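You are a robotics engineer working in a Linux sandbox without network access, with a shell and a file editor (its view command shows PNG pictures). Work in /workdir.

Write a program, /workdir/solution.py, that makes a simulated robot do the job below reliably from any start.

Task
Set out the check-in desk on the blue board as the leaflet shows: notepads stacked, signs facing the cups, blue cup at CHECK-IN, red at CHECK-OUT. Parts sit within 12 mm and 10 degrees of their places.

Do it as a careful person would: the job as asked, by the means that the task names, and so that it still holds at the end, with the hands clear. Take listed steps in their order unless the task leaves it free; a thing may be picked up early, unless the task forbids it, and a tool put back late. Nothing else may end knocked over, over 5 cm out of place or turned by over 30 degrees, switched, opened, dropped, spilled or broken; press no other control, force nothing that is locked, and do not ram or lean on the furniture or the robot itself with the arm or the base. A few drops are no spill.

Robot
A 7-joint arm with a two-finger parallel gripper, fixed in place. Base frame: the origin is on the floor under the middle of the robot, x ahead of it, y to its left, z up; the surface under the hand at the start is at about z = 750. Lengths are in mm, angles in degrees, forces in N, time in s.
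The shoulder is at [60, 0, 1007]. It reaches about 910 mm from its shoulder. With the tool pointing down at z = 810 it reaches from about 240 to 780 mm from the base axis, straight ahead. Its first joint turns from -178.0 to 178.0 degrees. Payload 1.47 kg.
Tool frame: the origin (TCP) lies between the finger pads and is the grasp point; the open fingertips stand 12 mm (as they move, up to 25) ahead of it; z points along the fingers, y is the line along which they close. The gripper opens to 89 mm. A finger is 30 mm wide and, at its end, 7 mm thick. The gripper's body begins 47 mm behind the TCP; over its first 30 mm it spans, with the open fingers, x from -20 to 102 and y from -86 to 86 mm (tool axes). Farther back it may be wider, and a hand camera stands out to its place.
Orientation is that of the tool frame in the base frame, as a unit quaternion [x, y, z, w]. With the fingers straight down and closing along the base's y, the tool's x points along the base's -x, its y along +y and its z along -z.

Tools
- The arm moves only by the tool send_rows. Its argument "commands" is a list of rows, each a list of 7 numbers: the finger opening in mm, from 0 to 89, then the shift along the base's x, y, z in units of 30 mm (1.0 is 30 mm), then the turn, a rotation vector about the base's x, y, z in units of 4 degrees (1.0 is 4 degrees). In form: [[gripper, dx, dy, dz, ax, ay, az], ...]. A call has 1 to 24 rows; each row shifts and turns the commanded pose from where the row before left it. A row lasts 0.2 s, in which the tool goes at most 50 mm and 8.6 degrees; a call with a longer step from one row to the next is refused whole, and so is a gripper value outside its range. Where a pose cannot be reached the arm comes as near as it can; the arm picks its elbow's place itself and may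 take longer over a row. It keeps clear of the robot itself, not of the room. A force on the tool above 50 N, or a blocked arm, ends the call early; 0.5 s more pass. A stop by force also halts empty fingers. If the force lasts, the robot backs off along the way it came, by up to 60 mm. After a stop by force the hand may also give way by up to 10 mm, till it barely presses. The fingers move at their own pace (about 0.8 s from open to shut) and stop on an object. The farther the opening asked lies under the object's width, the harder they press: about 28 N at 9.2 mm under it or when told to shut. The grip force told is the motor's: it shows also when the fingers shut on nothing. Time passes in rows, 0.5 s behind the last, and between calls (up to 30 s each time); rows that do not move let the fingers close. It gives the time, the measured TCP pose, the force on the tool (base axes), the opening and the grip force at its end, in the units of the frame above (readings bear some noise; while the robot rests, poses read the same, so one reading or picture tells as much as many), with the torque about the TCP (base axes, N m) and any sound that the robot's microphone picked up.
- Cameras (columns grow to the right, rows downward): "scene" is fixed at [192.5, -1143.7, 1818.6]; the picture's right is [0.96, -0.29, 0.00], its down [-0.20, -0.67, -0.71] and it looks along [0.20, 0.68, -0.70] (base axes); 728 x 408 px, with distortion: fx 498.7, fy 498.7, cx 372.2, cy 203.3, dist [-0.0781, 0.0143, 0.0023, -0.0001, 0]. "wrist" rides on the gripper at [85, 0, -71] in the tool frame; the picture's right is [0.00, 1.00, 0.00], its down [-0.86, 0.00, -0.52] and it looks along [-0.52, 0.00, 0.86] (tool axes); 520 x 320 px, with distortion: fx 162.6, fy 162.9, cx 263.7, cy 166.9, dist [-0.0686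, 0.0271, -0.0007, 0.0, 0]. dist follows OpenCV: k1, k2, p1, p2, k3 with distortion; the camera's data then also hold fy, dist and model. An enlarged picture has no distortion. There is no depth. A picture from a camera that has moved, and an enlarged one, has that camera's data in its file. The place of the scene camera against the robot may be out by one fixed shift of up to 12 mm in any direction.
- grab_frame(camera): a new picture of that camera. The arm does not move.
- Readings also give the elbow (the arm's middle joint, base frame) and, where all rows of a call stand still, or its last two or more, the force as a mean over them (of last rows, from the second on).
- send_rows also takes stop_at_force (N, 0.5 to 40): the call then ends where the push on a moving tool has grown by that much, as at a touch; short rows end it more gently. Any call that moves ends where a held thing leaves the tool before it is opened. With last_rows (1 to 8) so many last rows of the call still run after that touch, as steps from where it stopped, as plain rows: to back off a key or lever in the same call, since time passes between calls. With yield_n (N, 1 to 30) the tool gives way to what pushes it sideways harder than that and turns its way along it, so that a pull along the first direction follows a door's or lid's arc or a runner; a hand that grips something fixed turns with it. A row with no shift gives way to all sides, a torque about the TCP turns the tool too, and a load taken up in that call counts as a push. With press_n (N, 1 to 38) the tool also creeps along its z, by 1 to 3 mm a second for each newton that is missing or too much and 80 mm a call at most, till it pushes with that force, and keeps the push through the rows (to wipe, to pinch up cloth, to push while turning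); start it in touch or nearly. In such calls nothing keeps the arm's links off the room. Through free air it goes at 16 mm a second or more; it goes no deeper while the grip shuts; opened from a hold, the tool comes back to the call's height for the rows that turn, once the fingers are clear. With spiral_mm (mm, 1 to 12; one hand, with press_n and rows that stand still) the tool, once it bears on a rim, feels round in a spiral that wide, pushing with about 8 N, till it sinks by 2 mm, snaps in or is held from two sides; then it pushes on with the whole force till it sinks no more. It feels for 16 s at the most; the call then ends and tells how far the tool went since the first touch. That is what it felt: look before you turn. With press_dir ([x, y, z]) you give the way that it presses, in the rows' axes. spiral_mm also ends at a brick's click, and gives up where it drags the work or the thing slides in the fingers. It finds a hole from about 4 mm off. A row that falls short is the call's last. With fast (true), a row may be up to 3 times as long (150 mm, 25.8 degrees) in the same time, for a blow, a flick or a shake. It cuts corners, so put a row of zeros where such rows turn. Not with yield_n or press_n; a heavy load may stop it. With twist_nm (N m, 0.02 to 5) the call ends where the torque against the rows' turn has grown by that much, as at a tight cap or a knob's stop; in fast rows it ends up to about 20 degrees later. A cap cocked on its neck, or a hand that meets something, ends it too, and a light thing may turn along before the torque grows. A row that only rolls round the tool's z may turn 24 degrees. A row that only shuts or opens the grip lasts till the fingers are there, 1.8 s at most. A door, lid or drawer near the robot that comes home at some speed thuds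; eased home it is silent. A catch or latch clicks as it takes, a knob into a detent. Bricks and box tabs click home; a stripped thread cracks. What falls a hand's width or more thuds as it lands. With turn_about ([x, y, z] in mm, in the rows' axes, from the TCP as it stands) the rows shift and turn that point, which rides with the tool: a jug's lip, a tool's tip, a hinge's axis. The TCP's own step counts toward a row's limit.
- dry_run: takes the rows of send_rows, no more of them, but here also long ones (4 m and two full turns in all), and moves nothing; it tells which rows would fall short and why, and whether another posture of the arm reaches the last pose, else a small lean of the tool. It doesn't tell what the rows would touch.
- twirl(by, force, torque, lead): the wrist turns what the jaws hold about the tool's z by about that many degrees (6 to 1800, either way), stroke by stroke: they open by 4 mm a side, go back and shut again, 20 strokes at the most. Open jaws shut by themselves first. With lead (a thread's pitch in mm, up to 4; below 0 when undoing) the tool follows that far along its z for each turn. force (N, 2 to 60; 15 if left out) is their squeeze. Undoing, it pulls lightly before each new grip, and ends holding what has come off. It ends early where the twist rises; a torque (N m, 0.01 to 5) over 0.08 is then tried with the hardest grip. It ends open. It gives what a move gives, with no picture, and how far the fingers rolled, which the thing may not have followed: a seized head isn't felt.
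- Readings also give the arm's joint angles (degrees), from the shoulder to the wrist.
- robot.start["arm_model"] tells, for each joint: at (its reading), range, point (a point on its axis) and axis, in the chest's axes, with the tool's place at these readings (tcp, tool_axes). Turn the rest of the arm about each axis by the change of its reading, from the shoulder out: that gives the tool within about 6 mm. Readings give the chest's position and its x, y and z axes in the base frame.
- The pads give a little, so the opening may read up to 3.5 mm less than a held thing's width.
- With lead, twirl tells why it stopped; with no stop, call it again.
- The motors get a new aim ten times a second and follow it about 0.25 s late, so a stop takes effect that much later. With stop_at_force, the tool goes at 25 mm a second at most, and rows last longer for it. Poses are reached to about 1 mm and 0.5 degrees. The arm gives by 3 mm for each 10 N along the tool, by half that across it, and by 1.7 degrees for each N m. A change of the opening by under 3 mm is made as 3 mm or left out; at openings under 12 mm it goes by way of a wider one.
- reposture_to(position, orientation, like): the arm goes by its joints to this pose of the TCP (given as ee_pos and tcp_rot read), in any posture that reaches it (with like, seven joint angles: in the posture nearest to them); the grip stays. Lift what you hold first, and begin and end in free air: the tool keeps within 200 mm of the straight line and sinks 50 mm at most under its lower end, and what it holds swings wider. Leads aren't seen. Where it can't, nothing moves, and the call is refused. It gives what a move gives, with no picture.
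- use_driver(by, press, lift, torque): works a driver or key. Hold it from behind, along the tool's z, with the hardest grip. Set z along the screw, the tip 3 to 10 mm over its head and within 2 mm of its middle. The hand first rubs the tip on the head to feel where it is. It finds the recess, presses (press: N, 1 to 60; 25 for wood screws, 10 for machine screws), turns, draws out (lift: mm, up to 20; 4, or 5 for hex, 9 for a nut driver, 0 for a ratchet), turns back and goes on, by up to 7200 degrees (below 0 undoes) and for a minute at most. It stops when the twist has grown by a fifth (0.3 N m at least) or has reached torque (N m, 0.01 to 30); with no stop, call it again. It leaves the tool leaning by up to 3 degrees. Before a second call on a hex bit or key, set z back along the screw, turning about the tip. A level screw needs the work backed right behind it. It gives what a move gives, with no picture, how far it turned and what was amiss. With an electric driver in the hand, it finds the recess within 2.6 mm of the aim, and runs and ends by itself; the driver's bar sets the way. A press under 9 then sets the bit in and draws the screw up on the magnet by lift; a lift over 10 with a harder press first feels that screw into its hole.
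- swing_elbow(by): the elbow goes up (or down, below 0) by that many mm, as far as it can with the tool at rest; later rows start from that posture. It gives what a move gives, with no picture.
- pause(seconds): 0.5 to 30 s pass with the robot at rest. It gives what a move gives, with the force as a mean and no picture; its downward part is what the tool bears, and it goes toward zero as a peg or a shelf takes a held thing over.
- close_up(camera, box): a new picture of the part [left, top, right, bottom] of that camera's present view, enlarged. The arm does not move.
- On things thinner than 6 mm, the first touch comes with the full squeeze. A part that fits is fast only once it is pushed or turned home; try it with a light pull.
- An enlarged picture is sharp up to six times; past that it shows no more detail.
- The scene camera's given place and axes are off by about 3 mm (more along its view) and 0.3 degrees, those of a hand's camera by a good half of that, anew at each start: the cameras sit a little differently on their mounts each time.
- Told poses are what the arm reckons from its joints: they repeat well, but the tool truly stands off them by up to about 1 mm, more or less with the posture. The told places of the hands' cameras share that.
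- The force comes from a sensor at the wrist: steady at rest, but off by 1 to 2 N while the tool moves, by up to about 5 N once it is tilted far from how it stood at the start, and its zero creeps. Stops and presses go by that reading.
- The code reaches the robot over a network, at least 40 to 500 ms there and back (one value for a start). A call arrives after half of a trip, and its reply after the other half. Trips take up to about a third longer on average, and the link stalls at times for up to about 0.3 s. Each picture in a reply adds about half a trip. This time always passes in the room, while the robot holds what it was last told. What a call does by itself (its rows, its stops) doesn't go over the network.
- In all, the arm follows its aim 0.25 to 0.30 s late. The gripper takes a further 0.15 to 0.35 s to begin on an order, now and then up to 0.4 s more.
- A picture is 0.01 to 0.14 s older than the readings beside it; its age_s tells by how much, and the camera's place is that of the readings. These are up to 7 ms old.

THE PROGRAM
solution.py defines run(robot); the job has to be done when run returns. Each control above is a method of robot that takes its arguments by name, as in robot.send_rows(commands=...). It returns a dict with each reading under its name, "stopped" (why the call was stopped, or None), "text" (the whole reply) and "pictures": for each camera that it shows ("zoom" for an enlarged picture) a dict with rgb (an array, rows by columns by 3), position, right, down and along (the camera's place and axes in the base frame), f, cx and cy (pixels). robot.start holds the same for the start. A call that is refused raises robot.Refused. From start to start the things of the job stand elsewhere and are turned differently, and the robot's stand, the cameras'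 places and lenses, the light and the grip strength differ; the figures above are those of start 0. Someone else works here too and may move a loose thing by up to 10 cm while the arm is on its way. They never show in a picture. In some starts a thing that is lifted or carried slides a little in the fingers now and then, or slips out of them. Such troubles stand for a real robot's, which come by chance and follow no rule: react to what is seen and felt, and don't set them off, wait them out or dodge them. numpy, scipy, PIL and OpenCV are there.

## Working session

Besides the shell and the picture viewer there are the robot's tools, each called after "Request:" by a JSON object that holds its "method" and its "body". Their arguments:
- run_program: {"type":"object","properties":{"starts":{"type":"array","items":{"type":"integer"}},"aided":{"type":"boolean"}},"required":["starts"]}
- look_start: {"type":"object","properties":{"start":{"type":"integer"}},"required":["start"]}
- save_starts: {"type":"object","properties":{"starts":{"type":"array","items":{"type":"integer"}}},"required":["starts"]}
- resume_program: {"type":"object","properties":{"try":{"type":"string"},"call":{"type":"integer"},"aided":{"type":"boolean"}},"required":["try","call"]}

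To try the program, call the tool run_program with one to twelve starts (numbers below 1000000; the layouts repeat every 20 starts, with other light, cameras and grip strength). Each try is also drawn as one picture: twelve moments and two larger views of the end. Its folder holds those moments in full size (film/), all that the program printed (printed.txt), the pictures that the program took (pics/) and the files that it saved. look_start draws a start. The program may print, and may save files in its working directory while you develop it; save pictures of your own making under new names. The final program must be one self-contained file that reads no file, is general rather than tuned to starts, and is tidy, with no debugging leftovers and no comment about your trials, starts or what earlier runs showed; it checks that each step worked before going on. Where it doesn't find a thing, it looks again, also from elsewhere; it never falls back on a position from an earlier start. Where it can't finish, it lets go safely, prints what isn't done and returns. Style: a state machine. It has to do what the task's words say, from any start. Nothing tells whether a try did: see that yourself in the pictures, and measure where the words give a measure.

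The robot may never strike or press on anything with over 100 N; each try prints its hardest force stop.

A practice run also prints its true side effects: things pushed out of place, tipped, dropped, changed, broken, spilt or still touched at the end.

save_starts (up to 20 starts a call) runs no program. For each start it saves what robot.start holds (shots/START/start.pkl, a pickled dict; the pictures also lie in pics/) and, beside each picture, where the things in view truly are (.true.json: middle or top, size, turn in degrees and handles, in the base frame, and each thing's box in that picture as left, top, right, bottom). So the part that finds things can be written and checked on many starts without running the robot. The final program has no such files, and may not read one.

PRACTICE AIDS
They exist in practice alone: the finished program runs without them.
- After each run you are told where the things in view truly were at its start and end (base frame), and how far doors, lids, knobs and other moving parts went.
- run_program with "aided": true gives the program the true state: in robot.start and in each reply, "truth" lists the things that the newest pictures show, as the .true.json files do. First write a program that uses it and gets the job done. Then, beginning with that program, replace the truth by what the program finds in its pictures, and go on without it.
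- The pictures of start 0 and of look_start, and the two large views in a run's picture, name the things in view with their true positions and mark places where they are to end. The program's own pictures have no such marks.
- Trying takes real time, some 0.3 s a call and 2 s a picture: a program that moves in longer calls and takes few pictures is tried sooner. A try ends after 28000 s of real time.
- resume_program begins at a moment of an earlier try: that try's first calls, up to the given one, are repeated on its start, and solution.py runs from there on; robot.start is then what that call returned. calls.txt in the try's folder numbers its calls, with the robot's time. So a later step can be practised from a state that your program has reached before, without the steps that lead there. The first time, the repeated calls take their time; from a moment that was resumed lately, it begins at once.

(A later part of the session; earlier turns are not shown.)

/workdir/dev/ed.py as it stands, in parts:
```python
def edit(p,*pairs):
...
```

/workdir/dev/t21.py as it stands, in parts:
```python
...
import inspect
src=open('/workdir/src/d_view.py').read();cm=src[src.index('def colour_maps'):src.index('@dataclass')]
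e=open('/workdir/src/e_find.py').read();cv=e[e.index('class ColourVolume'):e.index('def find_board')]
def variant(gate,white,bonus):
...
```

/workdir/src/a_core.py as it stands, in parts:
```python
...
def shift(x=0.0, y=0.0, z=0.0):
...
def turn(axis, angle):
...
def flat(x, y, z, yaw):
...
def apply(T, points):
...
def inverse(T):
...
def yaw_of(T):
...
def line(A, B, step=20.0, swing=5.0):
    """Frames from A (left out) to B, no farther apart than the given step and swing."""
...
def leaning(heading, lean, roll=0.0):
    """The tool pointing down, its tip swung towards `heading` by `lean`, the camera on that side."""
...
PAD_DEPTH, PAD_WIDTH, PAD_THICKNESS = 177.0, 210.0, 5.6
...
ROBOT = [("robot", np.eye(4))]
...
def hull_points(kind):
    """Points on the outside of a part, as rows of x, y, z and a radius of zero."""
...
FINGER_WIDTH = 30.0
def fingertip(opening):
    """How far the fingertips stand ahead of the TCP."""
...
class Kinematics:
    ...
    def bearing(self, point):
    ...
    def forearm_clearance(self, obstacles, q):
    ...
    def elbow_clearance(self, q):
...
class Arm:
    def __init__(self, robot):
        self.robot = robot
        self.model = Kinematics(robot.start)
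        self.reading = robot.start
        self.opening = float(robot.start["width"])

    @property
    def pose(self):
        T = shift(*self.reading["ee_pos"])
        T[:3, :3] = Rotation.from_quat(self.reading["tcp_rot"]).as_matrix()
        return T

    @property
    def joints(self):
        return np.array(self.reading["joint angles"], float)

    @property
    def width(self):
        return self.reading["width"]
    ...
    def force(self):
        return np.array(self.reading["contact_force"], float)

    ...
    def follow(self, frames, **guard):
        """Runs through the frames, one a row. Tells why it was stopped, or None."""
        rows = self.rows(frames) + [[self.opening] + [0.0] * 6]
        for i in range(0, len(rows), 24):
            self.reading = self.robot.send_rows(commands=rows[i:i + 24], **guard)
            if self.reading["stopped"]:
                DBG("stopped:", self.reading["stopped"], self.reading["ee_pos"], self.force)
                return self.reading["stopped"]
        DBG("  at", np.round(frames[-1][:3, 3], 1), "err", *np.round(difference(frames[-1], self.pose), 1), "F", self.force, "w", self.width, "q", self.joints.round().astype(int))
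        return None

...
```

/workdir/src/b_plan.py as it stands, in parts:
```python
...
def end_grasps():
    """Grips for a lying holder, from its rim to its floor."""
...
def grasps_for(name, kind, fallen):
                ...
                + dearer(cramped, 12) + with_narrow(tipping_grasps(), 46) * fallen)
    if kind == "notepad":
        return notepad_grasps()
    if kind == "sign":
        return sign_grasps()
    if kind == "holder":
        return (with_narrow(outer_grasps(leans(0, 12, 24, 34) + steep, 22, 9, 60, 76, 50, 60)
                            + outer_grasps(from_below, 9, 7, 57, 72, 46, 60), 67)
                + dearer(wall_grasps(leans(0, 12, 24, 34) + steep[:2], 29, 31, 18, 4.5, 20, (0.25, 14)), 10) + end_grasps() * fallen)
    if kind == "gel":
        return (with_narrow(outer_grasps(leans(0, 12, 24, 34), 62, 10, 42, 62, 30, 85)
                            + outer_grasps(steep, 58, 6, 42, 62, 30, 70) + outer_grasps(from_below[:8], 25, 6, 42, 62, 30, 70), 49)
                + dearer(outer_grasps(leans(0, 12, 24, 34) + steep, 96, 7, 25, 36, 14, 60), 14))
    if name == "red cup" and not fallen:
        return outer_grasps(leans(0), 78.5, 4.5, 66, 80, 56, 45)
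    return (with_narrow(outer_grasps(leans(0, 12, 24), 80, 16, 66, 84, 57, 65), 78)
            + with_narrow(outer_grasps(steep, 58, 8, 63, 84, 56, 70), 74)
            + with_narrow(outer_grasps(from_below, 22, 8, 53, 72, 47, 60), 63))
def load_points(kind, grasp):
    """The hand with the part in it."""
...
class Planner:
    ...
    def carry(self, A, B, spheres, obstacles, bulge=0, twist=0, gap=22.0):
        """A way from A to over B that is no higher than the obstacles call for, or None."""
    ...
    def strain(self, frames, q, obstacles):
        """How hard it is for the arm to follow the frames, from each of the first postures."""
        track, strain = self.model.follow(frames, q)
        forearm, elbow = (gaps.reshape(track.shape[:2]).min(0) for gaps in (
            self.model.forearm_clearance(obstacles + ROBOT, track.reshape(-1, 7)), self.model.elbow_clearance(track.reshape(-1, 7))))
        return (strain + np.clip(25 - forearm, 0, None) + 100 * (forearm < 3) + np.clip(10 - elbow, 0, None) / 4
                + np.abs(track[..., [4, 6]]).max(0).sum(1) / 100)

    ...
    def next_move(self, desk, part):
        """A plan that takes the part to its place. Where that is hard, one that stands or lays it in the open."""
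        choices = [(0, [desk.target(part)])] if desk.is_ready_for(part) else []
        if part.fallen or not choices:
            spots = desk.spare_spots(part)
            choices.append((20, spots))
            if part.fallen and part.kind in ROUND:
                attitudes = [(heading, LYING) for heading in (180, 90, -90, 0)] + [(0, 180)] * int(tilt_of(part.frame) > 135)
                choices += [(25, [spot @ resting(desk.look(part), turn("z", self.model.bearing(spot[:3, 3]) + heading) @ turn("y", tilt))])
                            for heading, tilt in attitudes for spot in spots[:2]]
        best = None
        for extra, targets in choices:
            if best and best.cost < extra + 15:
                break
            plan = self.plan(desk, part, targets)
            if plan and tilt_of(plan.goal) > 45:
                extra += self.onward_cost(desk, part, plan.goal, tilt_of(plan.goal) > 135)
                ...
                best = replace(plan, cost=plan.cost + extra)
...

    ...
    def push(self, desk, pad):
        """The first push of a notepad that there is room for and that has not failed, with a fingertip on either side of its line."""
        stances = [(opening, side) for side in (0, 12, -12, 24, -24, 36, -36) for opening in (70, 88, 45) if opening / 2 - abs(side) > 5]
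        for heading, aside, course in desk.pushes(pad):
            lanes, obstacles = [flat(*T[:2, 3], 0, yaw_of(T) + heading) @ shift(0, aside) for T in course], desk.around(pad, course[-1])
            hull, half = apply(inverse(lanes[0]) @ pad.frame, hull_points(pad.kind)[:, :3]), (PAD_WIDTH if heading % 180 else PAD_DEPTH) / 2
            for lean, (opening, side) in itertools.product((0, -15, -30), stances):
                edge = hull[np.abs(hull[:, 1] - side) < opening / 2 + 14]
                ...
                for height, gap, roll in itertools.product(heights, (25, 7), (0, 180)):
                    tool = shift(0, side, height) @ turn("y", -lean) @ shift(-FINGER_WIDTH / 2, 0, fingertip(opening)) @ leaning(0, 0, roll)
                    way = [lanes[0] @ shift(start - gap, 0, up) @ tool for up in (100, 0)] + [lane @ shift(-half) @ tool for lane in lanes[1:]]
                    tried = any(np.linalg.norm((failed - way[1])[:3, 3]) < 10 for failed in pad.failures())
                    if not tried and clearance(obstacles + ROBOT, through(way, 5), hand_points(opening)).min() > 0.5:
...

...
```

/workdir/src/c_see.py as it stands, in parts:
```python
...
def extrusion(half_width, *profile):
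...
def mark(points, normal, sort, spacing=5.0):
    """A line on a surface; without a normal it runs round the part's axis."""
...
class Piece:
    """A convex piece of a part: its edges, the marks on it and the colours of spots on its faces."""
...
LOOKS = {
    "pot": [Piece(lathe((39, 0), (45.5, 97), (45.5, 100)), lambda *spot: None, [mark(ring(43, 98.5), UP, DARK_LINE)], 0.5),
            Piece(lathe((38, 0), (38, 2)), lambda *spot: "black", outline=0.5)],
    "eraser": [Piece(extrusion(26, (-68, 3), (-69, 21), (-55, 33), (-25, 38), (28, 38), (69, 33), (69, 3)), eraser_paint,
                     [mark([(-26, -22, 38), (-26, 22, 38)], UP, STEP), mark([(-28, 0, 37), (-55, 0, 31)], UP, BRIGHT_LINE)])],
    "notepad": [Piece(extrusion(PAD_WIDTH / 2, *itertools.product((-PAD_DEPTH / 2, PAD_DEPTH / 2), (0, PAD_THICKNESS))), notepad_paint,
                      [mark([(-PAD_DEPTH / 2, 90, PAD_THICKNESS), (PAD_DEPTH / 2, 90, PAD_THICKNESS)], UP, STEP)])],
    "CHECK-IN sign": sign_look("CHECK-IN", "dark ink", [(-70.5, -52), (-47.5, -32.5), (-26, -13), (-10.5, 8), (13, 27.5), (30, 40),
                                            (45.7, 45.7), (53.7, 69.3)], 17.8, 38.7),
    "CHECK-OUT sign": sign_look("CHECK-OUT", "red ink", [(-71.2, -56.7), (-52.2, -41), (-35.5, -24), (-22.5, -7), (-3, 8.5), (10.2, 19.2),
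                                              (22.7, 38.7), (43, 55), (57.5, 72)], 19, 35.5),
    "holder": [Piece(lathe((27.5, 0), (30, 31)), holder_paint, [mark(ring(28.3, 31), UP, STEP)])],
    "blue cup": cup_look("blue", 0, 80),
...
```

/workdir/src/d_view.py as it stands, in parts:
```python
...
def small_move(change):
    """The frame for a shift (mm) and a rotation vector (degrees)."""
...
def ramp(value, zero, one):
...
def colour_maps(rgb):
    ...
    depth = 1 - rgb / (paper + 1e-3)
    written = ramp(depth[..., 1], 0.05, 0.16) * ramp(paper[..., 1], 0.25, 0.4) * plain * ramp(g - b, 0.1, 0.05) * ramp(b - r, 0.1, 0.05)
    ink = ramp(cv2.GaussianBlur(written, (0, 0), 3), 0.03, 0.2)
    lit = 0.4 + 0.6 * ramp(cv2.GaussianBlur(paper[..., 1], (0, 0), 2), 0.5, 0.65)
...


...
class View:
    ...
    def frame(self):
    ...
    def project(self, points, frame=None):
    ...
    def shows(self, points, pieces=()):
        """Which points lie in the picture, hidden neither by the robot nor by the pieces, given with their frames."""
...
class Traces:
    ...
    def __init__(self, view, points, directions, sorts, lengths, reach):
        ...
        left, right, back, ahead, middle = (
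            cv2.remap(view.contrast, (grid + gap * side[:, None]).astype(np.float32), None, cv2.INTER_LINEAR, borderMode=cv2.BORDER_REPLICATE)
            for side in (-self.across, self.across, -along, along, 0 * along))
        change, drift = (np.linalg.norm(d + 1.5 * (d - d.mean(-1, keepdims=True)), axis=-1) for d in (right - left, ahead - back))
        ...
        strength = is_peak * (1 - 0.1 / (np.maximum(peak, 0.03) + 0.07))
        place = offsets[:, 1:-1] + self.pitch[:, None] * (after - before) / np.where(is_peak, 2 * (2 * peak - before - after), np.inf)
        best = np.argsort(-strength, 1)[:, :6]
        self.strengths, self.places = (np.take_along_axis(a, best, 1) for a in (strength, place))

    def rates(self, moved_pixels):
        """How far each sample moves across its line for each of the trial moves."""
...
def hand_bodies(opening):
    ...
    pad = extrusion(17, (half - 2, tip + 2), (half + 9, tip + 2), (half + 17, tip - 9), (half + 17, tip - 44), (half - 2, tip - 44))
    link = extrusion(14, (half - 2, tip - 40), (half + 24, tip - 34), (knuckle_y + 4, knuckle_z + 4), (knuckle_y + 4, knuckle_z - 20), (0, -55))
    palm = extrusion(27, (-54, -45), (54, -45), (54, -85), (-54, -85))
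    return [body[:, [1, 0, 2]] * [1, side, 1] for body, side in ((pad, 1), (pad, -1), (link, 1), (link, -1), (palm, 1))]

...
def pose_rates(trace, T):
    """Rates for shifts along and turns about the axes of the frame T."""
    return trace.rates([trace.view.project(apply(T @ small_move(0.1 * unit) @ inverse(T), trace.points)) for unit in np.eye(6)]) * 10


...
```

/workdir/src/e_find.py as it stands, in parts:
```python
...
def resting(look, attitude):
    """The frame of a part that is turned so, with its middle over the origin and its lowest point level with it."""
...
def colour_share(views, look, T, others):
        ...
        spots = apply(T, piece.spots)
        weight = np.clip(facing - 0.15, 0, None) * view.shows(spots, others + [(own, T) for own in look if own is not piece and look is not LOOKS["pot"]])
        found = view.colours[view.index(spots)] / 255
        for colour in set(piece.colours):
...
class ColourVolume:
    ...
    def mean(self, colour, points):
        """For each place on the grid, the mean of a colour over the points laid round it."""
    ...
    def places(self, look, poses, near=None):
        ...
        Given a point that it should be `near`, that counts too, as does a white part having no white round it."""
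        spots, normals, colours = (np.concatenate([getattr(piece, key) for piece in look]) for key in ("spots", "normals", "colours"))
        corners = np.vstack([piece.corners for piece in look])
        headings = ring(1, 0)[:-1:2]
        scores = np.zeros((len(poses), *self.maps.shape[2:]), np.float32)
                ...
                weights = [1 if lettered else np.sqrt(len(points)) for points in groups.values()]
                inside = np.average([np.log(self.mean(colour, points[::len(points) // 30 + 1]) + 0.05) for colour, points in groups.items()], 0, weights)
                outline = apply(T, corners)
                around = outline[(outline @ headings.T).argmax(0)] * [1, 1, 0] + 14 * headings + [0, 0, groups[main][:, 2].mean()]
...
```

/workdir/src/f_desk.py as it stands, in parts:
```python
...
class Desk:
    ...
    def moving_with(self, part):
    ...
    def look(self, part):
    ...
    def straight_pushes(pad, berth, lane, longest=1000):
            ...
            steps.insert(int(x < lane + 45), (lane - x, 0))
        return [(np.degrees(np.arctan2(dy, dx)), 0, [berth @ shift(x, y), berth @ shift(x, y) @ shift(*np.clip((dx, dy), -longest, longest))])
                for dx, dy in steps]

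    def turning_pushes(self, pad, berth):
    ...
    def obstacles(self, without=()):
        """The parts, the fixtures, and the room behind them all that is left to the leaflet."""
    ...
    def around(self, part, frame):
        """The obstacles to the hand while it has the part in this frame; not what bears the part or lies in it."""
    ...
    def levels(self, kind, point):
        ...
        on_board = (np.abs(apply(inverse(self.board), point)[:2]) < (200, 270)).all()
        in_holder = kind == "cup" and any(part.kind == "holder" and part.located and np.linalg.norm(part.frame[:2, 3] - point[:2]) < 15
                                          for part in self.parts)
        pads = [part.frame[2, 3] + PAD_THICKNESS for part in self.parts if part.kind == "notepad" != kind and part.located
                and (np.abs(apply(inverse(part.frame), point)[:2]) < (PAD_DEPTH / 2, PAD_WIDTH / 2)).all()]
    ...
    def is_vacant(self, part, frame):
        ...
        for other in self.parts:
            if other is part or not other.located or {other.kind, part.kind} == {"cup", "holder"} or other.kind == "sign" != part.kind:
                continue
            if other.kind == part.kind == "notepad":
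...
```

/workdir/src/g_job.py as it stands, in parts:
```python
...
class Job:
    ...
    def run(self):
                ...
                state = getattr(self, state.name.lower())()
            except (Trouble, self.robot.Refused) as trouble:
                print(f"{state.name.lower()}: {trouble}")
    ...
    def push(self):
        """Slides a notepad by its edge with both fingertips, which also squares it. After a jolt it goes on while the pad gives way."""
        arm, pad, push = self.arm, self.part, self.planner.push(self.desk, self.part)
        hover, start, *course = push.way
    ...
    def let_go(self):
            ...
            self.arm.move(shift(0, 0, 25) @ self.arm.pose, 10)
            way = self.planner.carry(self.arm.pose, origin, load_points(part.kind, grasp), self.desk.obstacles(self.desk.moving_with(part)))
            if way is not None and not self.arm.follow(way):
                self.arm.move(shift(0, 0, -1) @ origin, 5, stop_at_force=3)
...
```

```bash
cd /workdir && export OMP_NUM_THREADS=1; cat > /tmp/e.py <<'E'
import sys; sys.path.insert(0,'dev')
from ed import edit
edit('src/a_core.py',('''    @property
    def force(self):
        return np.array(self.reading["contact_force"], float)

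''',''))
s=open('src/a_core.py').read().replace('self.force','self.reading["contact_force"]'); open('src/a_core.py','w').write(s)
edit('src/b_plan.py',
('''18, 4.5, 20, (0.25, 14)), 10) + end_grasps() * fallen)''','''18, 4.5, 20, (0.25, 14)), 10)
                + end_grasps() * fallen)'''),
('''        forearm, elbow = (gaps.reshape(track.shape[:2]).min(0) for gaps in (
            self.model.forearm_clearance(obstacles + ROBOT, track.reshape(-1, 7)), self.model.elbow_clearance(track.reshape(-1, 7))))
''','''        postures = track.reshape(-1, 7)
        forearm, elbow = (gaps.reshape(track.shape[:2]).min(0) for gaps in (
            self.model.forearm_clearance(obstacles + ROBOT, postures), self.model.elbow_clearance(postures)))
'''),
('''                choices += [(25, [spot @ resting(desk.look(part), turn("z", self.model.bearing(spot[:3, 3]) + heading) @ turn("y", tilt))])
                            for heading, tilt in attitudes for spot in spots[:2]]
''','''                for (heading, tilt), spot in itertools.product(attitudes, spots[:2]):
                    attitude = turn("z", self.model.bearing(spot[:3, 3]) + heading) @ turn("y", tilt)
                    choices.append((25, [spot @ resting(desk.look(part), attitude)]))
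'''),
('''        """The first push of a notepad that there is room for and that has not failed, with a fingertip on either side of its line."""
        stances = [(opening, side) for side in (0, 12, -12, 24, -24, 36, -36) for opening in (70, 88, 45) if opening / 2 - abs(side) > 5]
''','''        """The first push of a notepad that there is room for and that has not failed, a fingertip on either side of its line."""
        stances = [(opening, side) for side in (0, 12, -12, 24, -24, 36, -36) for opening in (70, 88, 45)
                   if opening / 2 - abs(side) > 5]
'''),
('''            lanes, obstacles = [flat(*T[:2, 3], 0, yaw_of(T) + heading) @ shift(0, aside) for T in course], desk.around(pad, course[-1])
            hull, half = apply(inverse(lanes[0]) @ pad.frame, hull_points(pad.kind)[:, :3]), (PAD_WIDTH if heading % 180 else PAD_DEPTH) / 2
''','''            obstacles = desk.around(pad, course[-1])
            lanes = [flat(*T[:2, 3], 0, yaw_of(T) + heading) @ shift(0, aside) for T in course]
            hull = apply(inverse(lanes[0]) @ pad.frame, hull_points(pad.kind)[:, :3])
            half = (PAD_WIDTH if heading % 180 else PAD_DEPTH) / 2
'''),
('''                    tool = shift(0, side, height) @ turn("y", -lean) @ shift(-FINGER_WIDTH / 2, 0, fingertip(opening)) @ leaning(0, 0, roll)
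                    way = [lanes[0] @ shift(start - gap, 0, up) @ tool for up in (100, 0)] + [lane @ shift(-half) @ tool for lane in lanes[1:]]
''','''                    tool = (shift(0, side, height) @ turn("y", -lean) @ shift(-FINGER_WIDTH / 2, 0, fingertip(opening))
                            @ leaning(0, 0, roll))
                    way = [lanes[0] @ shift(start - gap, 0, up) @ tool for up in (100, 0)]
                    way += [lane @ shift(-half) @ tool for lane in lanes[1:]]
'''))
edit('src/c_see.py',
('''    "notepad": [Piece(extrusion(PAD_WIDTH / 2, *itertools.product((-PAD_DEPTH / 2, PAD_DEPTH / 2), (0, PAD_THICKNESS))), notepad_paint,
                      [mark(''','''    "notepad": [Piece(extrusion(PAD_WIDTH / 2, *itertools.product((-PAD_DEPTH / 2, PAD_DEPTH / 2), (0, PAD_THICKNESS))),
                      notepad_paint,
                      [mark('''),
('''"dark ink", [(-70.5, -52), (-47.5, -32.5), (-26, -13), (-10.5, 8), (13, 27.5), (30, 40),
                                            (45.7, 45.7), (53.7, 69.3)], 17.8, 38.7),''','''"dark ink", [
        (-70.5, -52), (-47.5, -32.5), (-26, -13), (-10.5, 8), (13, 27.5), (30, 40), (45.7, 45.7), (53.7, 69.3)], 17.8, 38.7),'''),
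('''"red ink", [(-71.2, -56.7), (-52.2, -41), (-35.5, -24), (-22.5, -7), (-3, 8.5), (10.2, 19.2),
                                              (22.7, 38.7), (43, 55), (57.5, 72)], 19, 35.5),''','''"red ink", [
        (-71.2, -56.7), (-52.2, -41), (-35.5, -24), (-22.5, -7), (-3, 8.5), (10.2, 19.2), (22.7, 38.7), (43, 55), (57.5, 72)],
        19, 35.5),'''))
edit('src/d_view.py',
('''    written = ramp(depth[..., 1], 0.05, 0.16) * ramp(paper[..., 1], 0.25, 0.4) * plain * ramp(g - b, 0.1, 0.05) * ramp(b - r, 0.1, 0.05)
''','''    written = (ramp(depth[..., 1], 0.05, 0.16) * ramp(paper[..., 1], 0.25, 0.4) * plain
               * ramp(g - b, 0.1, 0.05) * ramp(b - r, 0.1, 0.05))
'''),
('''None, cv2.INTER_LINEAR, borderMode=cv2.BORDER_REPLICATE)''','''None, cv2.INTER_LINEAR,
                      borderMode=cv2.BORDER_REPLICATE)'''),
('''        place = offsets[:, 1:-1] + self.pitch[:, None] * (after - before) / np.where(is_peak, 2 * (2 * peak - before - after), np.inf)
''','''        sharpness = np.where(is_peak, 2 * (2 * peak - before - after), np.inf)
        place = offsets[:, 1:-1] + self.pitch[:, None] * (after - before) / sharpness
'''),
('''(knuckle_y + 4, knuckle_z + 4), (knuckle_y + 4, knuckle_z - 20), (0, -55))''','''(knuckle_y + 4, knuckle_z + 4),
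                     (knuckle_y + 4, knuckle_z - 20), (0, -55))'''),
('''    return trace.rates([trace.view.project(apply(T @ small_move(0.1 * unit) @ inverse(T), trace.points)) for unit in np.eye(6)]) * 10
''','''    moves = [T @ small_move(0.1 * unit) @ inverse(T) for unit in np.eye(6)]
    return 10 * trace.rates([trace.view.project(apply(move, trace.points)) for move in moves])
'''))
edit('src/e_find.py',
('''        weight = np.clip(facing - 0.15, 0, None) * view.shows(spots, others + [(own, T) for own in look if own is not piece and look is not LOOKS["pot"]])
''','''        siblings = [(own, T) for own in look if own is not piece and look is not LOOKS["pot"]]
        weight = np.clip(facing - 0.15, 0, None) * view.shows(spots, others + siblings)
'''),
('''        spots, normals, colours = (np.concatenate([getattr(piece, key) for piece in look]) for key in ("spots", "normals", "colours"))
''','''        spots, normals, colours = (np.concatenate([getattr(piece, key) for piece in look])
                                   for key in ("spots", "normals", "colours"))
'''),
('''                inside = np.average([np.log(self.mean(colour, points[::len(points) // 30 + 1]) + 0.05) for colour, points in groups.items()], 0, weights)
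''','''                means = [self.mean(colour, points[::len(points) // 30 + 1]) for colour, points in groups.items()]
                inside = np.average(np.log(np.array(means) + 0.05), 0, weights)
'''))
edit('src/f_desk.py',
('''        return [(np.degrees(np.arctan2(dy, dx)), 0, [berth @ shift(x, y), berth @ shift(x, y) @ shift(*np.clip((dx, dy), -longest, longest))])
                for dx, dy in steps]
''','''        here = berth @ shift(x, y)
        return [(np.degrees(np.arctan2(dy, dx)), 0, [here, here @ shift(*np.clip((dx, dy), -longest, longest))])
                for dx, dy in steps]
'''),
('''        in_holder = kind == "cup" and any(part.kind == "holder" and part.located and np.linalg.norm(part.frame[:2, 3] - point[:2]) < 15
                                          for part in self.parts)
''','''        in_holder = kind == "cup" and any(np.linalg.norm(part.frame[:2, 3] - point[:2]) < 15
                                          for part in self.parts if part.kind == "holder" and part.located)
'''),
('''            if other is part or not other.located or {other.kind, part.kind} == {"cup", "holder"} or other.kind == "sign" != part.kind:
''','''            may_overlap = {other.kind, part.kind} == {"cup", "holder"} or other.kind == "sign" != part.kind
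            if other is part or not other.located or may_overlap:
'''))
edit('src/g_job.py',
('''        """Slides a notepad by its edge with both fingertips, which also squares it. After a jolt it goes on while the pad gives way."""
''','''        """Slides a notepad by its edge with both fingertips, which also squares it; after a jolt, on while it gives way."""
'''),
('''            way = self.planner.carry(self.arm.pose, origin, load_points(part.kind, grasp), self.desk.obstacles(self.desk.moving_with(part)))
''','''            obstacles = self.desk.obstacles(self.desk.moving_with(part))
            way = self.planner.carry(self.arm.pose, origin, load_points(part.kind, grasp), obstacles)
'''),
('''except (Trouble, self.robot.Refused) as trouble:''','''except (Trouble, self.robot.Refused, ValueError) as trouble:   # the last from a fit with nothing to go on'''))
E
python3 /tmp/e.py; grep -n '\.force\b' dev/harness.py dev/drop*.py dev/lib*.py src/*.py | cut -c1-120; ./build.sh final && awk 'length>132{print FILENAME": "FNR": "length}' solution.py; cp -r src old/src_1745; md5sum solution.py; cd dev && python3 t59.py eraser 039_start181
```

```text
2075 solution.py
4ed1d21ce9aa639c3641c40b67537459  solution.py
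181 n 45 top 130 mean 62 minx 353 z [27, 66, 108, 130, 130, 98, 56, 30, 30, 36, 54, 54, 36, 30, 30]
```

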